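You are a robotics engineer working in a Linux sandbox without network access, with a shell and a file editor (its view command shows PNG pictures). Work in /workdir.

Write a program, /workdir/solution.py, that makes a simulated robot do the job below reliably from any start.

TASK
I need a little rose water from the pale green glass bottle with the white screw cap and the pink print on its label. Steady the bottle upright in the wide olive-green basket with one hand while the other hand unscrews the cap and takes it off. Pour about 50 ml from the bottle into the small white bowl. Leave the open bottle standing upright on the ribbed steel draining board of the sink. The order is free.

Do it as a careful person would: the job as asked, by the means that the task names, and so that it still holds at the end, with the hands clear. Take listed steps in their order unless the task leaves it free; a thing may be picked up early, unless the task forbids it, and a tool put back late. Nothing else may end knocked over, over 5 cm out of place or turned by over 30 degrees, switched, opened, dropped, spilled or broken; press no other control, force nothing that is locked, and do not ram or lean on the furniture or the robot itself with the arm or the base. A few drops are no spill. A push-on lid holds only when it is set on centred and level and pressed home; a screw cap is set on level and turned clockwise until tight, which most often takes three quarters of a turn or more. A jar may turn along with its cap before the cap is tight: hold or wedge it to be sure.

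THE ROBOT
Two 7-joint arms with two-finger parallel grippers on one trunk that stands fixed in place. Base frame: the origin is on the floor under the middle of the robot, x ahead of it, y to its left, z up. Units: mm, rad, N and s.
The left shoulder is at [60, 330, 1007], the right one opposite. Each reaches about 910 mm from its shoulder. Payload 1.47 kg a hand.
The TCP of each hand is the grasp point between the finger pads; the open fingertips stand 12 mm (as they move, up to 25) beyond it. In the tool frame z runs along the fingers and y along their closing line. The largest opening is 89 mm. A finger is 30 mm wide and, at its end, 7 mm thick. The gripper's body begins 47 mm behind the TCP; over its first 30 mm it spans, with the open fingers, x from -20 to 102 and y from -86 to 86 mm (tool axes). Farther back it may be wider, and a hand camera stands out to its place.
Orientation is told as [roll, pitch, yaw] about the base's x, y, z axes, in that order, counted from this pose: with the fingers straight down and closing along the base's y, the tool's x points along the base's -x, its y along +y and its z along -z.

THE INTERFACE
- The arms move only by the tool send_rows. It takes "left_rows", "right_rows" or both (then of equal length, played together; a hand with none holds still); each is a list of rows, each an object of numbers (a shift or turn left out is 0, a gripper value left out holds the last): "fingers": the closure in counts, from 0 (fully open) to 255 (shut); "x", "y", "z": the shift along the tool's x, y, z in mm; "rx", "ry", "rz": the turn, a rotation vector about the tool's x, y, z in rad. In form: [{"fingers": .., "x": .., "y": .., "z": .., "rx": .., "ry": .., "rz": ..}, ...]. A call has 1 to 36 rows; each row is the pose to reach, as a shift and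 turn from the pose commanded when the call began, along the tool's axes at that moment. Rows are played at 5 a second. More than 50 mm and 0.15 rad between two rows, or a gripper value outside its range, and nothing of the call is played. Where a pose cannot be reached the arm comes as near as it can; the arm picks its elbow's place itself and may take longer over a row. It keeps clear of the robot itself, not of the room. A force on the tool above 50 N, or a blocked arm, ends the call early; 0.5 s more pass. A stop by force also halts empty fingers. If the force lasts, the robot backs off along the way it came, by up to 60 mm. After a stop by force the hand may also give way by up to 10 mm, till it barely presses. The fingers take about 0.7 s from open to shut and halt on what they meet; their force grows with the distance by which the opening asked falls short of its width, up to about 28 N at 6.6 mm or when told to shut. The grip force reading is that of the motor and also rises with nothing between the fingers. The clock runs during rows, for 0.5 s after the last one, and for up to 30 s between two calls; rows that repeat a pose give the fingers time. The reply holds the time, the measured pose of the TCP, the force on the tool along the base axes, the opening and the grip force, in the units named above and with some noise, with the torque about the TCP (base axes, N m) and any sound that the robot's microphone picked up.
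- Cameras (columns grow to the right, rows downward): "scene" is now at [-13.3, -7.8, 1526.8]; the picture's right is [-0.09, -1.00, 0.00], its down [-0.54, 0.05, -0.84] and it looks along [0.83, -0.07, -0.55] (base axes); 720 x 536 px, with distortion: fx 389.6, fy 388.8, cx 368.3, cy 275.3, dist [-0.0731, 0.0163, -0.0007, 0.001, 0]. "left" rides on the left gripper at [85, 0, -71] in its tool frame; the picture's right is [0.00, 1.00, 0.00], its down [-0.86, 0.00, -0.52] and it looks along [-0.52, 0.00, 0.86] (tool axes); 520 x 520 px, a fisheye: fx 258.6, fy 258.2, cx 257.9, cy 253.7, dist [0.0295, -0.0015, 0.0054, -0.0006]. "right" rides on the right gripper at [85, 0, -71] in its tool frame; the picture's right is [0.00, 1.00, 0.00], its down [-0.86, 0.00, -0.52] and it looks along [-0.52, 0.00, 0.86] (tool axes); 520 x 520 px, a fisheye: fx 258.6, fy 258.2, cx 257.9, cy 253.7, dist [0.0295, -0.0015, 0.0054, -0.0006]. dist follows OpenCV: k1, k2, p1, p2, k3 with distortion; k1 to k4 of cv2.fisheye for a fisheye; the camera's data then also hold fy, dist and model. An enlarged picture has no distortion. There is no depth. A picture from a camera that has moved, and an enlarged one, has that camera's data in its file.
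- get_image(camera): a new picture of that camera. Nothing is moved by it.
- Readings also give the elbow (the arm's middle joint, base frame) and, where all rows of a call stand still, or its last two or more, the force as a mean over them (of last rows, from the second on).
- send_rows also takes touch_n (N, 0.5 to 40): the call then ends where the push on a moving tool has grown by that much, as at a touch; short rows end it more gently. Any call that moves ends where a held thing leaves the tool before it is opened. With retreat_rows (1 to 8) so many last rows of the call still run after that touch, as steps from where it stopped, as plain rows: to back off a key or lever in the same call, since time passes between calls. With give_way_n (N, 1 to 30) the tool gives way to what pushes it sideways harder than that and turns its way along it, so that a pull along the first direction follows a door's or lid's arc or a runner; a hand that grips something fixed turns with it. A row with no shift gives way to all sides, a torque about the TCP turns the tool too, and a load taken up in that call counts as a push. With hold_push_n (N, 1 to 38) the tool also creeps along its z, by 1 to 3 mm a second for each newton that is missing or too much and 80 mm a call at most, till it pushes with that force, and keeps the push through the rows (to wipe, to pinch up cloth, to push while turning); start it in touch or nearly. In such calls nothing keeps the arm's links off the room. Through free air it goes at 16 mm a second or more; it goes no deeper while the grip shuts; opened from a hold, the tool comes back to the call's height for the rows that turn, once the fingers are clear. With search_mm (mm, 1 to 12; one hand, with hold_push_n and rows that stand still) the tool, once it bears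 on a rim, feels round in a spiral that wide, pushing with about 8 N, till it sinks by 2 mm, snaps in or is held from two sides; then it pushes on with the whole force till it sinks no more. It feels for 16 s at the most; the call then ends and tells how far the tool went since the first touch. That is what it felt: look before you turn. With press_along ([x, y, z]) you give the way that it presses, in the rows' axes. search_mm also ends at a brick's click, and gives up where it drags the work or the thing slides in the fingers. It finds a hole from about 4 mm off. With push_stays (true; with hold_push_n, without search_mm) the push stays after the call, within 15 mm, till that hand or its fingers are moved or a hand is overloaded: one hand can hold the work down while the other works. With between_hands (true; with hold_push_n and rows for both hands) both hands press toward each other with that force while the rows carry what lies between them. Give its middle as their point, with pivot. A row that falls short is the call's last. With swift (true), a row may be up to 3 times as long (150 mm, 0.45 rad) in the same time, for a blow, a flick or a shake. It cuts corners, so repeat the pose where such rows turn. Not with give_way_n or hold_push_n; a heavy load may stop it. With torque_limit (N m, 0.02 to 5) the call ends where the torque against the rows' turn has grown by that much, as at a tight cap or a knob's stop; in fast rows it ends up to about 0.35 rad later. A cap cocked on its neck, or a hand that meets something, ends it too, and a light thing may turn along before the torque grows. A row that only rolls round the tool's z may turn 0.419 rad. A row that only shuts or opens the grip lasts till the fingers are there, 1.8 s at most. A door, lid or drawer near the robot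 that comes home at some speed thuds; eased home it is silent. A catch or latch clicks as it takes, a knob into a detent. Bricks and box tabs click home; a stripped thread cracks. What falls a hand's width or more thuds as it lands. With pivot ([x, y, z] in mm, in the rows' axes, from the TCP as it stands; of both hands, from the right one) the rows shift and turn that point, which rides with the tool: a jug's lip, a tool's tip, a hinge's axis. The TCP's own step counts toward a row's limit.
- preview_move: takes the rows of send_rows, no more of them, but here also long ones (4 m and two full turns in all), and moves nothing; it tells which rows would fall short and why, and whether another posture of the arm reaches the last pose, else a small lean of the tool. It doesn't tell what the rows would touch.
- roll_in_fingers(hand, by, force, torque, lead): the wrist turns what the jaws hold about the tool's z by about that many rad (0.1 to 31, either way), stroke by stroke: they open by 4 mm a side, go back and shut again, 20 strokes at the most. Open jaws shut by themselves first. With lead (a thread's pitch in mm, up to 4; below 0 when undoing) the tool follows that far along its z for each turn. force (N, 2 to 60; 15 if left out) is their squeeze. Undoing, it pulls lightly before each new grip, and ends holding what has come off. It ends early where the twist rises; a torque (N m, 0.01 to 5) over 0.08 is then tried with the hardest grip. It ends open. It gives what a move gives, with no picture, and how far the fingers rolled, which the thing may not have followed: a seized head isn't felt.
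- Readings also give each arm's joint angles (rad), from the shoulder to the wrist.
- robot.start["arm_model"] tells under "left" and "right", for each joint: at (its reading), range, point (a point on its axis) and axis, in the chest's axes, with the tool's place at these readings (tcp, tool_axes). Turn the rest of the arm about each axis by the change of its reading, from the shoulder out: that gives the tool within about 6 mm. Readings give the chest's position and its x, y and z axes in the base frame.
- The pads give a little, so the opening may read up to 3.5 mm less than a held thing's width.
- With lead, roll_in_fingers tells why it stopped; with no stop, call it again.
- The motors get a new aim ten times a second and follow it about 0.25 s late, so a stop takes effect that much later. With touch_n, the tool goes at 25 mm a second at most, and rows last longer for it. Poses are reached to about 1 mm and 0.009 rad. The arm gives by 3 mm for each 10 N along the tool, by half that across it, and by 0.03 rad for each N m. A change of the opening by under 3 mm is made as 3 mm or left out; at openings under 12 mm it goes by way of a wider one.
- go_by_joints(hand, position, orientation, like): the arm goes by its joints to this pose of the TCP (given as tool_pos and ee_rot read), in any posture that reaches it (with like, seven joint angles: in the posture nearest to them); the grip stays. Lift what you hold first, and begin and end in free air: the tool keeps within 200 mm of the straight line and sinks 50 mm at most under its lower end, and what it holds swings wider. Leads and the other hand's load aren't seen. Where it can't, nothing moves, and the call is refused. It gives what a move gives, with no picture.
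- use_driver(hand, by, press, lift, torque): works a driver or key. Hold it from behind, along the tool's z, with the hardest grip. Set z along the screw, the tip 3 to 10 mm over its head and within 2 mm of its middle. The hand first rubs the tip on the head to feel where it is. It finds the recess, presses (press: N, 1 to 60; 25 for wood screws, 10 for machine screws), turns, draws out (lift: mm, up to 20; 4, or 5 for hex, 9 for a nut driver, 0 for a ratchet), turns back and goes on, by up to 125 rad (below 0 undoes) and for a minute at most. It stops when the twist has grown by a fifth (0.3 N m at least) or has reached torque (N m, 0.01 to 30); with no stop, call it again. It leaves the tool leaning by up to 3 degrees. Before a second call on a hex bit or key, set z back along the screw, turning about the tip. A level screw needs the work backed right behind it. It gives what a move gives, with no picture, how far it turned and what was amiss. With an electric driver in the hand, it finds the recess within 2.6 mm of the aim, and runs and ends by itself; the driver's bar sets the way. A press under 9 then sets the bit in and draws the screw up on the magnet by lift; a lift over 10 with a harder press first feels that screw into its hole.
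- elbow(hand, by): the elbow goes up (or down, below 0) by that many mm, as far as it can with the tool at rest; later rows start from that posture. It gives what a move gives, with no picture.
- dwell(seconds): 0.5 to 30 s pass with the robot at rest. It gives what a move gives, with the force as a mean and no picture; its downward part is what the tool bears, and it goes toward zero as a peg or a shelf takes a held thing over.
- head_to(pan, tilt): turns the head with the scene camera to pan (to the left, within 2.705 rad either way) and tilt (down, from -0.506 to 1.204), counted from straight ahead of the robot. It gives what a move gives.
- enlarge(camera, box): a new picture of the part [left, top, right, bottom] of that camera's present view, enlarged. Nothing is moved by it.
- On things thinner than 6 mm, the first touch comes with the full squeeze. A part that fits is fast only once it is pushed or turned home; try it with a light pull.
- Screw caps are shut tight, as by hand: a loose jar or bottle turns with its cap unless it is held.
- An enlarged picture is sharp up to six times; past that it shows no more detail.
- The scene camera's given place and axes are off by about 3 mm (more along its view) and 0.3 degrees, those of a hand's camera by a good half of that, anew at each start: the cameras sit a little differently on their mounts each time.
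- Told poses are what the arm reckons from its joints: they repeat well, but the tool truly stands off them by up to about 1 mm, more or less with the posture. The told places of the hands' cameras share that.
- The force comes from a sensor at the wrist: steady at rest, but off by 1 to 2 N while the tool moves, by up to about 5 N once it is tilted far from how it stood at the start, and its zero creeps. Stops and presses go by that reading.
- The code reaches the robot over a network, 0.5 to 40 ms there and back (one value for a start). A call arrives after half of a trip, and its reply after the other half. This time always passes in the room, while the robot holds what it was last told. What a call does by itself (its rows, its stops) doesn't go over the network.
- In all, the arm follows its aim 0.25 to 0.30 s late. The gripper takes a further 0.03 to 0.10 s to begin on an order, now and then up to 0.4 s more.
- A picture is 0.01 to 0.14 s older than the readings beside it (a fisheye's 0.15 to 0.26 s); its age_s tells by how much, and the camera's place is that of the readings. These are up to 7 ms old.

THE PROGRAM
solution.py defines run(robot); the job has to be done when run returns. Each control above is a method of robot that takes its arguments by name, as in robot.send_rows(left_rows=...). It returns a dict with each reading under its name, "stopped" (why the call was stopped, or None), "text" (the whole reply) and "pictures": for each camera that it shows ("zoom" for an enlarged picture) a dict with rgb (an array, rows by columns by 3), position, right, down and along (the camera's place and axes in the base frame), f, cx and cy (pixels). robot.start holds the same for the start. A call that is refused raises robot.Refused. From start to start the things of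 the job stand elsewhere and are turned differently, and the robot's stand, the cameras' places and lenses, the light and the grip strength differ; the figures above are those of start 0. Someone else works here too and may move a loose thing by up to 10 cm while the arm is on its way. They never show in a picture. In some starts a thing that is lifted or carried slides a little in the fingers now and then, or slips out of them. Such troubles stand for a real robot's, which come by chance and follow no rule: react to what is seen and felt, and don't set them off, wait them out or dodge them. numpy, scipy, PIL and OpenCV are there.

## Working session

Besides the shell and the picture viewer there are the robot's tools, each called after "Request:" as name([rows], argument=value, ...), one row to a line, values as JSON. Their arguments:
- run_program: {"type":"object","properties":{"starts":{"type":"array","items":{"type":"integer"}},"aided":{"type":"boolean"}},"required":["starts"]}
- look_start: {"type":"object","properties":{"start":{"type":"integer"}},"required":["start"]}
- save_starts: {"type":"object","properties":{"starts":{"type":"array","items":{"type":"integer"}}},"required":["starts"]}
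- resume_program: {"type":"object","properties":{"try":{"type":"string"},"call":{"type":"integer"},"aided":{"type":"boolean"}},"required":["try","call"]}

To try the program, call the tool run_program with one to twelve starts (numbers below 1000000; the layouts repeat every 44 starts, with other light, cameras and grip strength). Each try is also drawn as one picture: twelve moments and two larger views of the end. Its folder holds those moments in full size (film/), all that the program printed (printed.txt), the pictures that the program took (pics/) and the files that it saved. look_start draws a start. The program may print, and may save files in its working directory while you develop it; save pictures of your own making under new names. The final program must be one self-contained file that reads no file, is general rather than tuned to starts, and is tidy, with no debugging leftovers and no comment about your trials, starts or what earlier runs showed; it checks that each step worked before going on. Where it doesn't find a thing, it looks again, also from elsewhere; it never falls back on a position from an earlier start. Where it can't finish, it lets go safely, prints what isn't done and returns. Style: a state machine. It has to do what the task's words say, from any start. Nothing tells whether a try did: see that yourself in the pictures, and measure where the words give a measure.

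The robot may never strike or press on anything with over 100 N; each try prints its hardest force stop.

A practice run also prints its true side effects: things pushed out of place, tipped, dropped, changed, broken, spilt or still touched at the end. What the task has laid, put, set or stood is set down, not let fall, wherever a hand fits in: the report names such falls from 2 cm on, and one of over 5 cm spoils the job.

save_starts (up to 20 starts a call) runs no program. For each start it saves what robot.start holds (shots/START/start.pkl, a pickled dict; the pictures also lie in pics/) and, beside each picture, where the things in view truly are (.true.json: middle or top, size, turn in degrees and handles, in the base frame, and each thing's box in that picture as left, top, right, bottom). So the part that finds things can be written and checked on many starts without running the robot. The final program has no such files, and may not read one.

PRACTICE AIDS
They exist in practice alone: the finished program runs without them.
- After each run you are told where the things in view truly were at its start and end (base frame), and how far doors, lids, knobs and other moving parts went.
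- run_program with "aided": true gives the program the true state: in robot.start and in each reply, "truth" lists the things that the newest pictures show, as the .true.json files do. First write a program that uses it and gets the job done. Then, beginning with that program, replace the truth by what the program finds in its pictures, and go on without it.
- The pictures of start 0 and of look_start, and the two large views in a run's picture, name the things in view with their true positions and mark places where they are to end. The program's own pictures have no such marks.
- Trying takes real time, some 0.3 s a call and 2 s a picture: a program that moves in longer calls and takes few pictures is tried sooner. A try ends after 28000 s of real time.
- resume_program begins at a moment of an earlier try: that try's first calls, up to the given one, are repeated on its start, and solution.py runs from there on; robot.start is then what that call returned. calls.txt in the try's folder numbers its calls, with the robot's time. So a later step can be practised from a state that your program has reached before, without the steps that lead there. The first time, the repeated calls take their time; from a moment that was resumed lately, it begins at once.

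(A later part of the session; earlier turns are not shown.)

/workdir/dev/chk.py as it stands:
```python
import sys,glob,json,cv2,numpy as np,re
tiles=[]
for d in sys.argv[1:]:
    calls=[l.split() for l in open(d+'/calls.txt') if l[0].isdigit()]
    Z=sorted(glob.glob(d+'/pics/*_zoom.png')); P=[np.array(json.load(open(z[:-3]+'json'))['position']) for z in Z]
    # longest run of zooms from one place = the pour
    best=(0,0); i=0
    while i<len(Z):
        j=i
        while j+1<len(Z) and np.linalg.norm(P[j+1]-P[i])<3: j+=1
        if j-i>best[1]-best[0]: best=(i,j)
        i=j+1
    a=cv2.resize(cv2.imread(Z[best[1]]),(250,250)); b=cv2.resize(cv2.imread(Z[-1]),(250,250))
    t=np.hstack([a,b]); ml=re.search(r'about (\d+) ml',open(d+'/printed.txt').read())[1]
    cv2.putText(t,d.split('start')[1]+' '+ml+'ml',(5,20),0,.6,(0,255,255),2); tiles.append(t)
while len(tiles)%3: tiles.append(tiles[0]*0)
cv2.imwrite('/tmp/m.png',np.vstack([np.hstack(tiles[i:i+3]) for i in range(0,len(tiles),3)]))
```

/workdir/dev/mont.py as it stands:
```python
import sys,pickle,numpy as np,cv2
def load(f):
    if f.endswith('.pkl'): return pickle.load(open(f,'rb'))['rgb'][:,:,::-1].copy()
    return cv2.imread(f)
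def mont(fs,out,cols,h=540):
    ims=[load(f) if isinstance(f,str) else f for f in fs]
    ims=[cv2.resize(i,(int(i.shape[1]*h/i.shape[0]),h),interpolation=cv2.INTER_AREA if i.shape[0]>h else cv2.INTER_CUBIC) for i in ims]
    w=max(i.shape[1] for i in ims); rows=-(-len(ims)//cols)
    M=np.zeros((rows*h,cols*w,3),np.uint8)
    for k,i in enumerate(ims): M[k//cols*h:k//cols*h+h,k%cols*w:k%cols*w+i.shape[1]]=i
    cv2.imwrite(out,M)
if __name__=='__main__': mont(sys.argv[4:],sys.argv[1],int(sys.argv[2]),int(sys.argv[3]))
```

View /tmp/m.png

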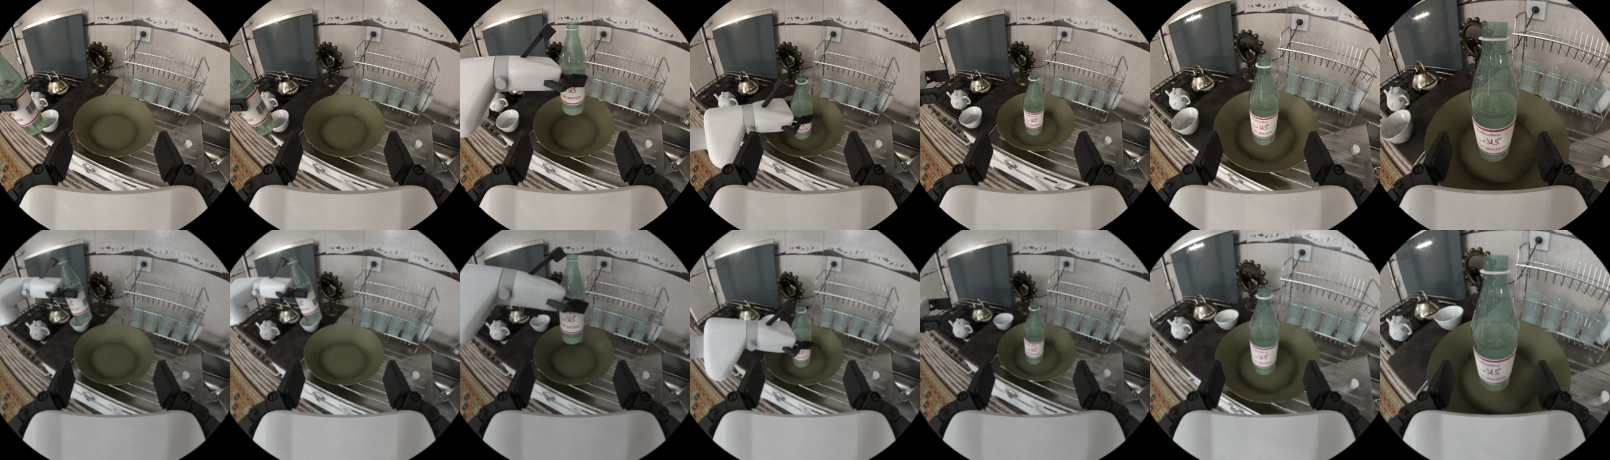

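Request:
run_program(starts=[549848,784854,147911,828372,360389,19786,313355,589368,403865,263418,431677,553413])

```text
start 549848: the program ran to its end; ended at 186 s after 171 calls; force stops 0; side effects: none; picture: runs/028_start549848/film.png
truly, at the start (base frame, mm): bottle of rose water middle [810.0, -10.0, 1018.0], turned -90.0 degrees; white bowl middle [705.0, 238.0, 920.0], turned -83.0 degrees; draining board top [790.0, -150.0, 890.0], turned -90.0 degrees
truly, at the end (base frame, mm): bottle of rose water middle [769.0, -253.0, 1014.0], turned -111.0 degrees; white bowl middle [705.0, 238.0, 920.0], turned -83.0 degrees; draining board top [790.0, -150.0, 890.0], turned -90.0 degrees; lid middle [852.0, -320.0, 898.0], turned 165.0 degrees; herb basket middle [810.0, -10.0, 929.0], turned -90.0 degrees; washer start key middle [650.0, -190.0, 755.0], slid to -0.0 (shut 0.0, open 3.0); programme dial middle [646.0, 40.0, 765.0], turned to 0.0 degrees (shut 0.0, open 120.0); washer power key middle [650.0, -90.0, 755.0], slid to -0.0 (shut 0.0, open 3.0); detergent drawer middle [717.0, 244.0, 763.0], slid to 0.0 (shut 0.0, open 160.0)
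truly, parts that move: detergent drawer slides from 0 (shut) to 160 (open) mm: 0 at the start, 0 to 0 on the way, 0 at the end; minute timer turns from 0 (shut) to 300 (open) degrees: 0 at the start, 0 to 0 on the way, 0 at the end; washer start key slides from 0 (shut) to 3 (open) mm: -0 at the start, -0 to -0 on the way, -0 at the end; programme dial turns from 0 (shut) to 120 (open) degrees: 0 at the start, 0 to 0 on the way, 0 at the end; washer power key slides from 0 (shut) to 3 (open) mm: -0 at the start, -0 to -0 on the way, -0 at the end
The cap is off.
The bowl holds about 49 ml.
The bottle stands on the draining board.

start 784854: the program ran to its end; ended at 179 s after 166 calls; force stops 0; side effects: none; picture: runs/028_start784854/film.png
truly, at the start (base frame, mm): bottle of rose water middle [760.0, -10.0, 1018.0], turned -90.0 degrees; white bowl middle [798.0, 224.0, 920.0], turned 60.0 degrees; draining board top [740.0, -150.0, 890.0], turned -90.0 degrees; lid middle [760.0, -10.0, 1137.0], turned -90.0 degrees
truly, at the end (base frame, mm): bottle of rose water middle [744.0, -253.0, 1014.0], turned -112.0 degrees; white bowl middle [798.0, 224.0, 920.0], turned 60.0 degrees; draining board top [740.0, -150.0, 890.0], turned -90.0 degrees; lid middle [828.0, -334.0, 898.0], turned 141.0 degrees; herb basket middle [760.0, -10.0, 929.0], turned -90.0 degrees; washer start key middle [600.0, -190.0, 755.0], slid to -0.0 (shut 0.0, open 3.0); programme dial middle [596.0, 40.0, 765.0], turned to 0.0 degrees (shut 0.0, open 120.0); tumbler middle [1001.0, -257.0, 963.0], turned -26.0 degrees; washer power key middle [600.0, -90.0, 755.0], slid to -0.0 (shut 0.0, open 3.0); tumbler middle [1000.0, -178.0, 963.0], turned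 -132.0 degrees; detergent drawer middle [667.0, 244.0, 763.0], slid to 0.0 (shut 0.0, open 160.0)
truly, parts that move: detergent drawer slides from 0 (shut) to 160 (open) mm: 0 at the start, 0 to 0 on the way, 0 at the end; minute timer turns from 0 (shut) to 300 (open) degrees: 0 at the start, 0 to 0 on the way, 0 at the end; washer start key slides from 0 (shut) to 3 (open) mm: -0 at the start, -0 to -0 on the way, -0 at the end; programme dial turns from 0 (shut) to 120 (open) degrees: 0 at the start, 0 to 0 on the way, 0 at the end; washer power key slides from 0 (shut) to 3 (open) mm: -0 at the start, -0 to -0 on the way, -0 at the end
The cap is off.
The bowl holds about 45 ml.
The bottle stands on the draining board.

start 147911: the program ran to its end; ended at 180 s after 161 calls; force stops 0; side effects: none; picture: runs/028_start147911/film.png
truly, at the start (base frame, mm): bottle of rose water middle [710.0, -60.0, 1018.0], turned -90.0 degrees; white bowl middle [674.0, 180.0, 920.0], turned 40.0 degrees; draining board top [690.0, -200.0, 890.0], turned -90.0 degrees; lid middle [710.0, -60.0, 1137.0], turned -90.0 degrees
truly, at the end (base frame, mm): bottle of rose water middle [681.0, -306.0, 1014.0], turned -106.0 degrees; white bowl middle [674.0, 180.0, 920.0], turned 40.0 degrees; draining board top [690.0, -200.0, 890.0], turned -90.0 degrees; lid middle [763.0, -378.0, 898.0], turned 142.0 degrees; herb basket middle [710.0, -60.0, 929.0], turned -90.0 degrees; washer start key middle [550.0, -240.0, 755.0], slid to -0.0 (shut 0.0, open 3.0); programme dial middle [546.0, -10.0, 765.0], turned to 0.0 degrees (shut 0.0, open 120.0); washer power key middle [550.0, -140.0, 755.0], slid to -0.0 (shut 0.0, open 3.0); detergent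 drawer middle [617.0, 194.0, 763.0], slid to 0.0 (shut 0.0, open 160.0); tumbler middle [951.0, -307.0, 963.0], turned -26.0 degrees
truly, parts that move: detergent drawer slides from 0 (shut) to 160 (open) mm: 0 at the start, 0 to 0 on the way, 0 at the end; minute timer turns from 0 (shut) to 300 (open) degrees: 0 at the start, 0 to 0 on the way, 0 at the end; back right burner knob turns from 0 (shut) to 160 (open) degrees: 0 at the start, 0 to 0 on the way, 0 at the end; washer start key slides from 0 (shut) to 3 (open) mm: -0 at the start, -0 to -0 on the way, -0 at the end; washer power key slides from 0 (shut) to 3 (open) mm: -0 at the start, -0 to -0 on the way, -0 at the end; programme dial turns from 0 (shut) to 120 (open) degrees: 0 at the start, 0 to 0 on the way, 0 at the end
The cap is off.
The bowl holds about 49 ml.
The bottle stands on the draining board.

start 828372: the program ran to its end; ended at 185 s after 167 calls; force stops 0; side effects: none; picture: runs/028_start828372/film.png
truly, at the start (base frame, mm): bottle of rose water middle [760.0, -60.0, 1018.0], turned -90.0 degrees; white bowl middle [929.0, 257.0, 920.0], turned 177.0 degrees; draining board top [740.0, -200.0, 890.0], turned -90.0 degrees
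truly, at the end (base frame, mm): bottle of rose water middle [729.0, -306.0, 1014.0], turned -100.0 degrees; white bowl middle [929.0, 257.0, 920.0], turned 177.0 degrees; draining board top [740.0, -200.0, 890.0], turned -90.0 degrees; lid middle [814.0, -377.0, 898.0], turned 141.0 degrees; herb basket middle [760.0, -60.0, 929.0], turned -90.0 degrees; washer start key middle [600.0, -240.0, 755.0], slid to -0.0 (shut 0.0, open 3.0); programme dial middle [596.0, -10.0, 765.0], turned to 0.0 degrees (shut 0.0, open 120.0); washer power key middle [600.0, -140.0, 755.0], slid to -0.0 (shut 0.0, open 3.0); detergent drawer middle [667.0, 194.0, 763.0], slid to 0.0 (shut 0.0, open 160.0); tumbler middle [1001.0, -307.0, 963.0], turned -26.0 degrees
truly, parts that move: detergent drawer slides from 0 (shut) to 160 (open) mm: 0 at the start, 0 to 0 on the way, 0 at the end; minute timer turns from 0 (shut) to 300 (open) degrees: 0 at the start, 0 to 0 on the way, 0 at the end; back right burner knob turns from 0 (shut) to 160 (open) degrees: 0 at the start, 0 to 0 on the way, 0 at the end; washer start key slides from 0 (shut) to 3 (open) mm: -0 at the start, -0 to -0 on the way, -0 at the end; washer power key slides from 0 (shut) to 3 (open) mm: -0 at the start, -0 to -0 on the way, -0 at the end; programme dial turns from 0 (shut) to 120 (open) degrees: 0 at the start, 0 to 0 on the way, 0 at the end
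The cap is off.
The bowl holds about 59 ml.
The bottle stands on the draining board.

start 360389: the program ran to its end; ended at 190 s after 173 calls; force stops 0; side effects: none; picture: runs/028_start360389/film.png
truly, at the start (base frame, mm): bottle of rose water middle [810.0, -60.0, 1018.0], turned -90.0 degrees; white bowl middle [916.0, 240.0, 920.0], turned 43.0 degrees; draining board top [790.0, -200.0, 890.0], turned -90.0 degrees
truly, at the end (base frame, mm): bottle of rose water middle [748.0, -307.0, 1014.0], turned -96.0 degrees; white bowl middle [916.0, 240.0, 920.0], turned 43.0 degrees; draining board top [790.0, -200.0, 890.0], turned -90.0 degrees; lid middle [833.0, -375.0, 898.0], turned 143.0 degrees; herb basket middle [810.0, -60.0, 929.0], turned -90.0 degrees; washer start key middle [650.0, -240.0, 755.0], slid to -0.0 (shut 0.0, open 3.0); programme dial middle [646.0, -10.0, 765.0], turned to 0.0 degrees (shut 0.0, open 120.0); washer power key middle [650.0, -140.0, 755.0], slid to -0.0 (shut 0.0, open 3.0); detergent drawer middle [717.0, 194.0, 763.0], slid to 0.0 (shut 0.0, open 160.0)
truly, parts that move: detergent drawer slides from 0 (shut) to 160 (open) mm: 0 at the start, 0 to 0 on the way, 0 at the end; minute timer turns from 0 (shut) to 300 (open) degrees: 0 at the start, 0 to 0 on the way, 0 at the end; back right burner knob turns from 0 (shut) to 160 (open) degrees: 0 at the start, 0 to 0 on the way, 0 at the end; washer start key slides from 0 (shut) to 3 (open) mm: -0 at the start, -0 to -0 on the way, -0 at the end; programme dial turns from 0 (shut) to 120 (open) degrees: 0 at the start, 0 to 0 on the way, 0 at the end; washer power key slides from 0 (shut) to 3 (open) mm: -0 at the start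, -0 to -0 on the way, -0 at the end
The cap is off.
The bowl holds about 46 ml.
The bottle stands on the draining board.

start 19786: the program ran to its end; ended at 254 s after 229 calls; force stops 0; side effects: none; picture: runs/028_start19786/film.png
truly, at the start (base frame, mm): bottle of rose water middle [760.0, -110.0, 1018.0], turned -90.0 degrees; white bowl middle [826.0, 155.0, 920.0], turned 108.0 degrees; draining board top [740.0, -250.0, 890.0], turned -90.0 degrees
truly, at the end (base frame, mm): bottle of rose water middle [707.0, -348.0, 1014.0], turned -94.0 degrees; white bowl middle [826.0, 155.0, 920.0], turned 108.0 degrees; draining board top [740.0, -250.0, 890.0], turned -90.0 degrees; lid middle [787.0, -422.0, 898.0], turned 144.0 degrees; herb basket middle [760.0, -110.0, 929.0], turned -90.0 degrees; washer start key middle [600.0, -290.0, 755.0], slid to -0.0 (shut 0.0, open 3.0); washer power key middle [600.0, -190.0, 755.0], slid to -0.0 (shut 0.0, open 3.0); programme dial middle [596.0, -60.0, 765.0], turned to 0.0 degrees (shut 0.0, open 120.0); detergent drawer middle [667.0, 144.0, 763.0], slid to 0.0 (shut 0.0, open 160.0)
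truly, parts that move: back right burner knob turns from 0 (shut) to 160 (open) degrees: 0 at the start, 0 to 0 on the way, 0 at the end; front right burner knob turns from 0 (shut) to 160 (open) degrees: 0 at the start, 0 to 0 on the way, 0 at the end; minute timer turns from 0 (shut) to 300 (open) degrees: 0 at the start, 0 to 0 on the way, 0 at the end; washer start key slides from 0 (shut) to 3 (open) mm: -0 at the start, -0 to -0 on the way, -0 at the end; washer power key slides from 0 (shut) to 3 (open) mm: -0 at the start, -0 to -0 on the way, -0 at the end; programme dial turns from 0 (shut) to 120 (open) degrees: 0 at the start, 0 to 0 on the way, 0 at the end; detergent drawer slides from 0 (shut) to 160 (open) mm: 0 at the start, 0 to 0 on the way, 0 at the end
The cap is off.
The bowl holds about 49 ml.
The bottle stands on the draining board.

start 313355: the program ran to its end; ended at 184 s after 160 calls; force stops 0; side effects: none; picture: runs/028_start313355/film.png
truly, at the start (base frame, mm): bottle of rose water middle [760.0, -110.0, 1018.0], turned -90.0 degrees; white bowl middle [757.0, 192.0, 920.0], turned 158.0 degrees; draining board top [740.0, -250.0, 890.0], turned -90.0 degrees; lid middle [760.0, -110.0, 1137.0], turned -90.0 degrees
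truly, at the end (base frame, mm): bottle of rose water middle [703.0, -348.0, 1014.0], turned -104.0 degrees; white bowl middle [757.0, 192.0, 920.0], turned 158.0 degrees; draining board top [740.0, -250.0, 890.0], turned -90.0 degrees; lid middle [788.0, -419.0, 898.0], turned 147.0 degrees; herb basket middle [760.0, -110.0, 929.0], turned -90.0 degrees; washer start key middle [600.0, -290.0, 755.0], slid to -0.0 (shut 0.0, open 3.0); washer power key middle [600.0, -190.0, 755.0], slid to -0.0 (shut 0.0, open 3.0); programme dial middle [596.0, -60.0, 765.0], turned to 0.0 degrees (shut 0.0, open 120.0); detergent drawer middle [667.0, 144.0, 763.0], slid to 0.0 (shut 0.0, open 160.0)
truly, parts that move: back right burner knob turns from 0 (shut) to 160 (open) degrees: 0 at the start, 0 to 0 on the way, 0 at the end; front right burner knob turns from 0 (shut) to 160 (open) degrees: 0 at the start, 0 to 0 on the way, 0 at the end; minute timer turns from 0 (shut) to 300 (open) degrees: 0 at the start, 0 to 0 on the way, 0 at the end; washer start key slides from 0 (shut) to 3 (open) mm: -0 at the start, -0 to -0 on the way, -0 at the end; washer power key slides from 0 (shut) to 3 (open) mm: -0 at the start, -0 to -0 on the way, -0 at the end; programme dial turns from 0 (shut) to 120 (open) degrees: 0 at the start, 0 to 0 on the way, 0 at the end; detergent drawer slides from 0 (shut) to 160 (open) mm: 0 at the start, 0 to 0 on the way, 0 at the end
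The cap is off.
The bowl holds about 51 ml.
The bottle stands on the draining board.

start 589368: the program ran to its end; ended at 185 s after 157 calls; force stops 0; side effects: none; picture: runs/028_start589368/film.png
truly, at the start (base frame, mm): bottle of rose water middle [760.0, -10.0, 1018.0], turned -90.0 degrees; white bowl middle [823.0, 311.0, 920.0], turned 180.0 degrees; draining board top [740.0, -150.0, 890.0], turned -90.0 degrees
truly, at the end (base frame, mm): bottle of rose water middle [729.0, -257.0, 1014.0], turned -112.0 degrees; white bowl middle [823.0, 311.0, 920.0], turned 180.0 degrees; draining board top [740.0, -150.0, 890.0], turned -90.0 degrees; lid middle [813.0, -328.0, 898.0], turned 141.0 degrees; herb basket middle [760.0, -10.0, 929.0], turned -90.0 degrees; washer start key middle [600.0, -190.0, 755.0], slid to -0.0 (shut 0.0, open 3.0); programme dial middle [596.0, 40.0, 765.0], turned to 0.0 degrees (shut 0.0, open 120.0); washer power key middle [600.0, -90.0, 755.0], slid to -0.0 (shut 0.0, open 3.0); tumbler middle [1001.0, -257.0, 963.0], turned -26.0 degrees; detergent drawer middle [667.0, 244.0, 763.0], slid to 0.0 (shut 0.0, open 160.0)
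truly, parts that move: detergent drawer slides from 0 (shut) to 160 (open) mm: 0 at the start, 0 to 0 on the way, 0 at the end; minute timer turns from 0 (shut) to 300 (open) degrees: 0 at the start, 0 to 0 on the way, 0 at the end; washer start key slides from 0 (shut) to 3 (open) mm: -0 at the start, -0 to -0 on the way, -0 at the end; programme dial turns from 0 (shut) to 120 (open) degrees: 0 at the start, 0 to 0 on the way, 0 at the end; washer power key slides from 0 (shut) to 3 (open) mm: -0 at the start, -0 to -0 on the way, -0 at the end
The cap is off.
The bowl holds about 46 ml.
The bottle stands on the draining board.

start 403865: the program ran to its end; ended at 187 s after 171 calls; force stops 0; side effects: none; picture: runs/028_start403865/film.png
truly, at the start (base frame, mm): bottle of rose water middle [710.0, -10.0, 1018.0], turned -90.0 degrees; white bowl middle [851.0, 305.0, 920.0], turned -87.0 degrees; draining board top [690.0, -150.0, 890.0], turned -90.0 degrees; lid middle [710.0, -10.0, 1137.0], turned -90.0 degrees
truly, at the end (base frame, mm): bottle of rose water middle [687.0, -279.0, 1014.0], turned -106.0 degrees; white bowl middle [851.0, 305.0, 920.0], turned -87.0 degrees; draining board top [690.0, -150.0, 890.0], turned -90.0 degrees; lid middle [769.0, -348.0, 898.0], turned 139.0 degrees; herb basket middle [710.0, -10.0, 929.0], turned -90.0 degrees; washer start key middle [550.0, -190.0, 755.0], slid to -0.0 (shut 0.0, open 3.0); programme dial middle [546.0, 40.0, 765.0], turned to 0.0 degrees (shut 0.0, open 120.0); tumbler middle [951.0, -257.0, 963.0], turned -26.0 degrees; washer power key middle [550.0, -90.0, 755.0], slid to -0.0 (shut 0.0, open 3.0); detergent drawer middle [617.0, 244.0, 763.0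], slid to 0.0 (shut 0.0, open 160.0)
truly, parts that move: detergent drawer slides from 0 (shut) to 160 (open) mm: 0 at the start, 0 to 0 on the way, 0 at the end; minute timer turns from 0 (shut) to 300 (open) degrees: 0 at the start, 0 to 0 on the way, 0 at the end; programme dial turns from 0 (shut) to 120 (open) degrees: 0 at the start, 0 to 0 on the way, 0 at the end; washer power key slides from 0 (shut) to 3 (open) mm: -0 at the start, -0 to -0 on the way, -0 at the end; washer start key slides from 0 (shut) to 3 (open) mm: -0 at the start, -0 to -0 on the way, -0 at the end
The cap is off.
The bowl holds about 54 ml.
The bottle stands on the draining board.

start 263418: the program ran to its end; ended at 192 s after 170 calls; force stops 0; side effects: none; picture: runs/028_start263418/film.png
truly, at the start (base frame, mm): bottle of rose water middle [760.0, -110.0, 1018.0], turned -90.0 degrees; white bowl middle [779.0, 211.0, 920.0], turned 37.0 degrees; draining board top [740.0, -250.0, 890.0], turned -90.0 degrees
truly, at the end (base frame, mm): bottle of rose water middle [725.0, -356.0, 1014.0], turned -104.0 degrees; white bowl middle [779.0, 211.0, 920.0], turned 37.0 degrees; draining board top [740.0, -250.0, 890.0], turned -90.0 degrees; lid middle [810.0, -426.0, 898.0], turned 148.0 degrees; herb basket middle [760.0, -110.0, 929.0], turned -90.0 degrees; washer start key middle [600.0, -290.0, 755.0], slid to -0.0 (shut 0.0, open 3.0); programme dial middle [596.0, -60.0, 765.0], turned to 0.0 degrees (shut 0.0, open 120.0); washer power key middle [600.0, -190.0, 755.0], slid to -0.0 (shut 0.0, open 3.0); detergent drawer middle [667.0, 144.0, 763.0], slid to 0.0 (shut 0.0, open 160.0); tumbler middle [1001.0, -357.0, 963.0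], turned -26.0 degrees
truly, parts that move: back right burner knob turns from 0 (shut) to 160 (open) degrees: 0 at the start, 0 to 0 on the way, 0 at the end; front right burner knob turns from 0 (shut) to 160 (open) degrees: 0 at the start, 0 to 0 on the way, 0 at the end; minute timer turns from 0 (shut) to 300 (open) degrees: 0 at the start, 0 to 0 on the way, 0 at the end; programme dial turns from 0 (shut) to 120 (open) degrees: 0 at the start, 0 to 0 on the way, 0 at the end; detergent drawer slides from 0 (shut) to 160 (open) mm: 0 at the start, 0 to 0 on the way, 0 at the end; washer power key slides from 0 (shut) to 3 (open) mm: -0 at the start, -0 to -0 on the way, -0 at the end; washer start key slides from 0 (shut) to 3 (open) mm: -0 at the start, -0 to -0 on the way, -0 at the end
The cap is off.
The bowl holds about 59 ml.
The bottle stands on the draining board.

start 431677: the program ran to its end; ended at 183 s after 160 calls; force stops 0; side effects: none; picture: runs/028_start431677/film.png
truly, at the start (base frame, mm): bottle of rose water middle [810.0, -110.0, 1018.0], turned -90.0 degrees; white bowl middle [698.0, 216.0, 920.0], turned 4.0 degrees; draining board top [790.0, -250.0, 890.0], turned -90.0 degrees
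truly, at the end (base frame, mm): bottle of rose water middle [779.0, -351.0, 1014.0], turned -104.0 degrees; white bowl middle [698.0, 216.0, 920.0], turned 4.0 degrees; draining board top [790.0, -250.0, 890.0], turned -90.0 degrees; lid middle [855.0, -426.0, 898.0], turned 148.0 degrees; herb basket middle [810.0, -110.0, 929.0], turned -90.0 degrees; washer start key middle [650.0, -290.0, 755.0], slid to -0.0 (shut 0.0, open 3.0); programme dial middle [646.0, -60.0, 765.0], turned to 0.0 degrees (shut 0.0, open 120.0); washer power key middle [650.0, -190.0, 755.0], slid to -0.0 (shut 0.0, open 3.0); detergent drawer middle [717.0, 144.0, 763.0], slid to 0.0 (shut 0.0, open 160.0); tumbler middle [1051.0, -357.0, 963.0], turned -26.0 degrees
truly, parts that move: back right burner knob turns from 0 (shut) to 160 (open) degrees: 0 at the start, 0 to 0 on the way, 0 at the end; washer start key slides from 0 (shut) to 3 (open) mm: -0 at the start, -0 to -0 on the way, -0 at the end; washer power key slides from 0 (shut) to 3 (open) mm: -0 at the start, -0 to -0 on the way, -0 at the end; programme dial turns from 0 (shut) to 120 (open) degrees: 0 at the start, 0 to 0 on the way, 0 at the end; detergent drawer slides from 0 (shut) to 160 (open) mm: 0 at the start, 0 to 0 on the way, 0 at the end; minute timer turns from 0 (shut) to 300 (open) degrees: 0 at the start, 0 to 0 on the way, 0 at the end
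The cap is off.
The bowl holds about 48 ml.
The bottle stands on the draining board.

start 553413: the program ran to its end; ended at 194 s after 176 calls; force stops 0; side effects: none; picture: runs/028_start553413/film.png
truly, at the start (base frame, mm): bottle of rose water middle [810.0, -10.0, 1018.0], turned -90.0 degrees; white bowl middle [707.0, 311.0, 920.0], turned -59.0 degrees; draining board top [790.0, -150.0, 890.0], turned -90.0 degrees
truly, at the end (base frame, mm): bottle of rose water middle [768.0, -256.0, 1014.0], turned -111.0 degrees; white bowl middle [707.0, 311.0, 920.0], turned -59.0 degrees; draining board top [790.0, -150.0, 890.0], turned -90.0 degrees; lid middle [852.0, -327.0, 898.0], turned 164.0 degrees; herb basket middle [810.0, -10.0, 929.0], turned -90.0 degrees; washer start key middle [650.0, -190.0, 755.0], slid to -0.0 (shut 0.0, open 3.0); programme dial middle [646.0, 40.0, 765.0], turned to 0.0 degrees (shut 0.0, open 120.0); washer power key middle [650.0, -90.0, 755.0], slid to -0.0 (shut 0.0, open 3.0)
truly, parts that move: detergent drawer slides from 0 (shut) to 160 (open) mm: 0 at the start, 0 to 0 on the way, 0 at the end; minute timer turns from 0 (shut) to 300 (open) degrees: 0 at the start, 0 to 0 on the way, 0 at the end; programme dial turns from 0 (shut) to 120 (open) degrees: 0 at the start, 0 to 0 on the way, 0 at the end; washer power key slides from 0 (shut) to 3 (open) mm: -0 at the start, -0 to -0 on the way, -0 at the end; sink tap lever turns from 0 (shut) to 35 (open) degrees: -0 at the start, -0 to -0 on the way, -0 at the end; back right burner knob turns from 0 (shut) to 160 (open) degrees: 0 at the start, 0 to 0 on the way, 0 at the end; washer start key slides from 0 (shut) to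 3 (open) mm: -0 at the start, -0 to -0 on the way, -0 at the end
The cap is off.
The bowl holds about 48 ml.
The bottle stands on the draining board.
```

```bash
cd /workdir && python3 dev/chk.py runs/028_*; cp /tmp/m.png /tmp/m1.png; for d in runs/027_* runs/028_*; do p=$(awk '$1+0>0{printf "%s", substr($4,1,1)}' $d/calls.txt); echo "${d#*start} grasps $(echo $p | grep -o 'sgesgesgs' | wc -l) dwells $(echo $p | grep -o d | wc -l)"; done | tr '\n' ';'; echo; awk '$1+0>0{printf "%s", substr($4,1,1)}' runs/028_start19786/calls.txt; echo; ls runs/028_start19786/pics/*.png | xargs -n1 basename | sed 's/.png//' | tr '\n' ' '
```

```text
164088 grasps 2 dwells 1;227005 grasps 3 dwells 1;356378 grasps 2 dwells 1;359926 grasps 2 dwells 1;369160 grasps 2 dwells 2;42684 grasps 2 dwells 1;517794 grasps 2 dwells 1;536908 grasps 3 dwells 1;672193 grasps 2 dwells 1;677181 grasps 2 dwells 1;75643 grasps 2 dwells 1;765075 grasps 2 dwells 1;147911 grasps 2 dwells 1;19786 grasps 5 dwells 1;263418 grasps 2 dwells 1;313355 grasps 2 dwells 1;360389 grasps 2 dwells 2;403865 grasps 2 dwells 1;431677 grasps 2 dwells 1;549848 grasps 2 dwells 1;553413 grasps 2 dwells 2;589368 grasps 2 dwells 1;784854 grasps 2 dwells 1;828372 grasps 2 dwells 1;
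gghgegegegsgesgesgsssgesssssssssssssssssssssssssssgegegesssgessgesgesgssssgegessgesggesgegesgeesesesesesesesesesesesesesesesesesesesesesesesesesdessgegesgesssgesssgesgesgssssssgesgesgssssgegegesssgessgesgesgssssgegegesgesssgessge
000_left 000_right 000_scene 005_scene 006_zoom 007_scene 008_zoom 009_scene 010_zoom 011_right 013_left 014_zoom 017_left 018_zoom 020_left 025_right 026_zoom 063_right 064_zoom 065_right 066_zoom 067_right 068_zoom 074_right 075_zoom 078_left 080_zoom 082_left 083_zoom 085_left 091_right 093_zoom 094_right 095_zoom 099_right 100_zoom 102_right 103_right 104_zoom 107_right 108_zoom 109_right 110_zoom 112_right 113_zoom 114_zoom 116_zoom 118_zoom 120_zoom 123_zoom 125_zoom 127_zoom 129_zoom 131_zoom 133_zoom 135_zoom 137_zoom 139_zoom 142_zoom 144_zoom 146_zoom 148_zoom 150_zoom 152_zoom 154_zoom 156_zoom 158_zoom 160_zoom 163_zoom 165_zoom 168_zoom 172_right 173_zoom 174_right 175_zoom 177_right 178_zoom 183_right 184_zoom 188_right 189_zoom 192_right 193_zoom 195_right 203_right 204_zoom 206_right 207_zoom 209_right 215_left 216_zoom 217_left 218_zoom 219_left 220_zoom 225_left 226_zoom 229_right 230_zoom 232_right 233_zoom 235_right 241_left 242_zoom 243_left 244_zoom 245_left 246_zoom 248_left 249_zoom 254_left 255_zoom 258_right 259_zoom 
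```

View /tmp/m1.png

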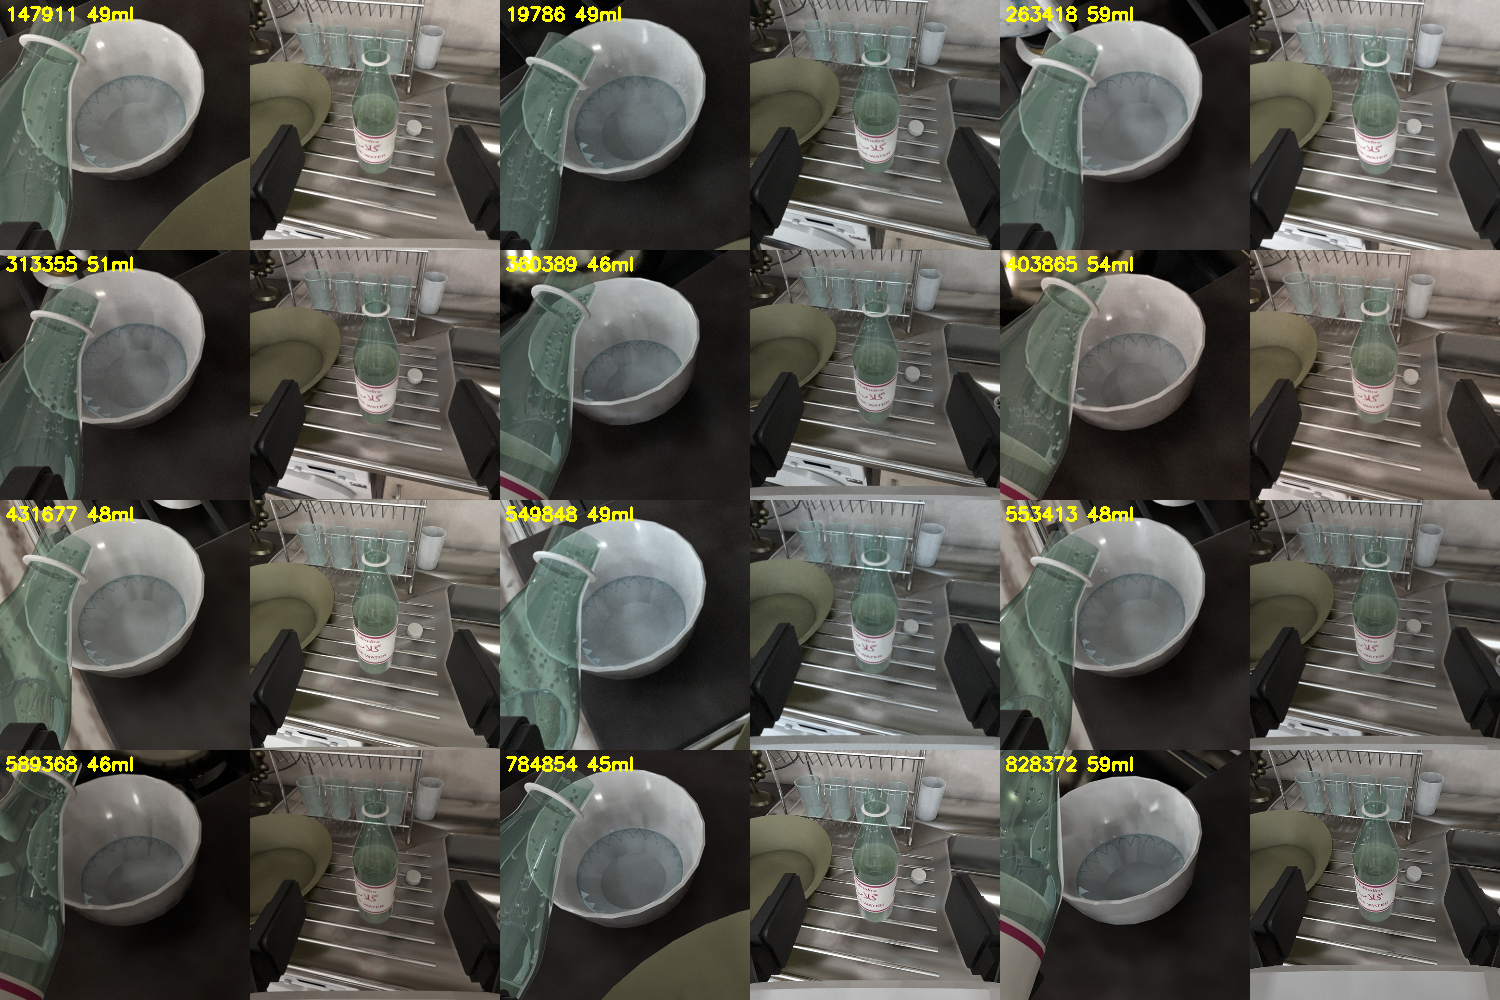

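```bash
cd /workdir && a=runs/028_start19786/pics; python3 dev/mont.py /tmp/m.png 4 330 $a/064_zoom.png $a/093_zoom.png $a/216_zoom.png $a/242_zoom.png $a/204_zoom.png runs/027_start227005/pics/184_zoom.png runs/027_start536908/pics/177_zoom.png; cmp solution.py /tmp/final_v2.py && cmp solution.py runs/028_start19786/solution.py && cmp solution.py runs/027_start227005/solution.py && echo same; grep -n -i "truth\|start [0-9]\|open(\|pickle\|debug" solution.py
```

```text
same
```

View /tmp/m.png

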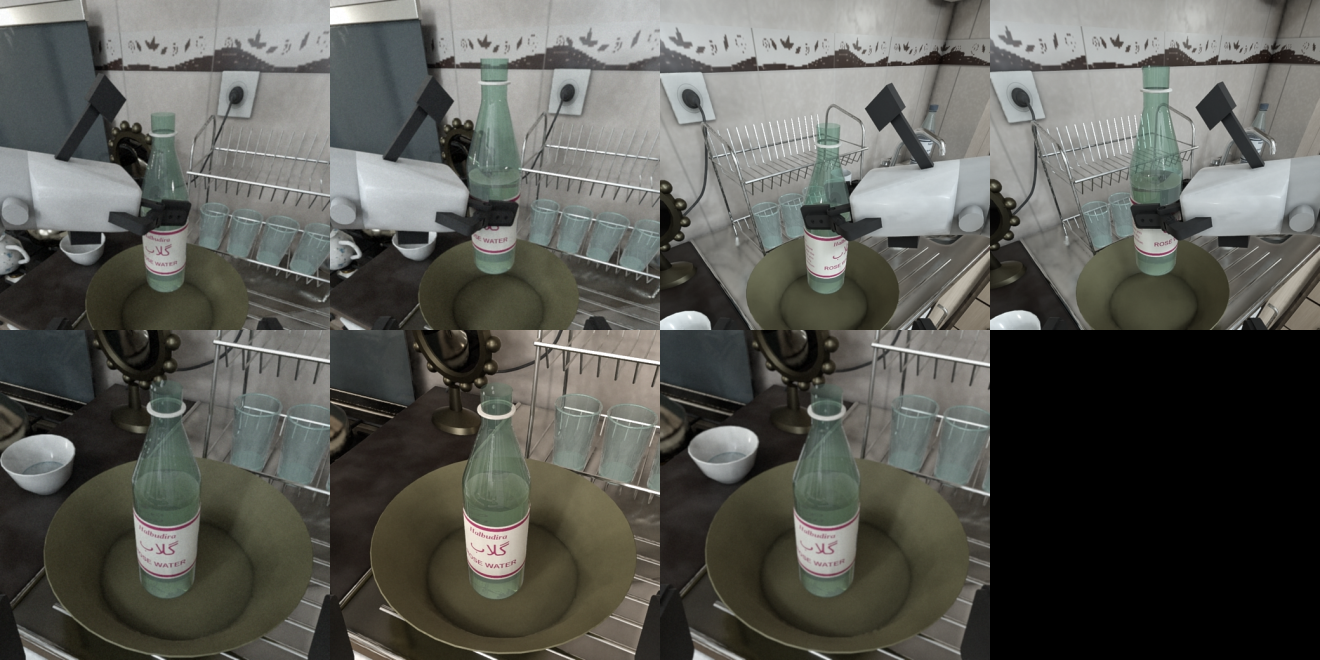

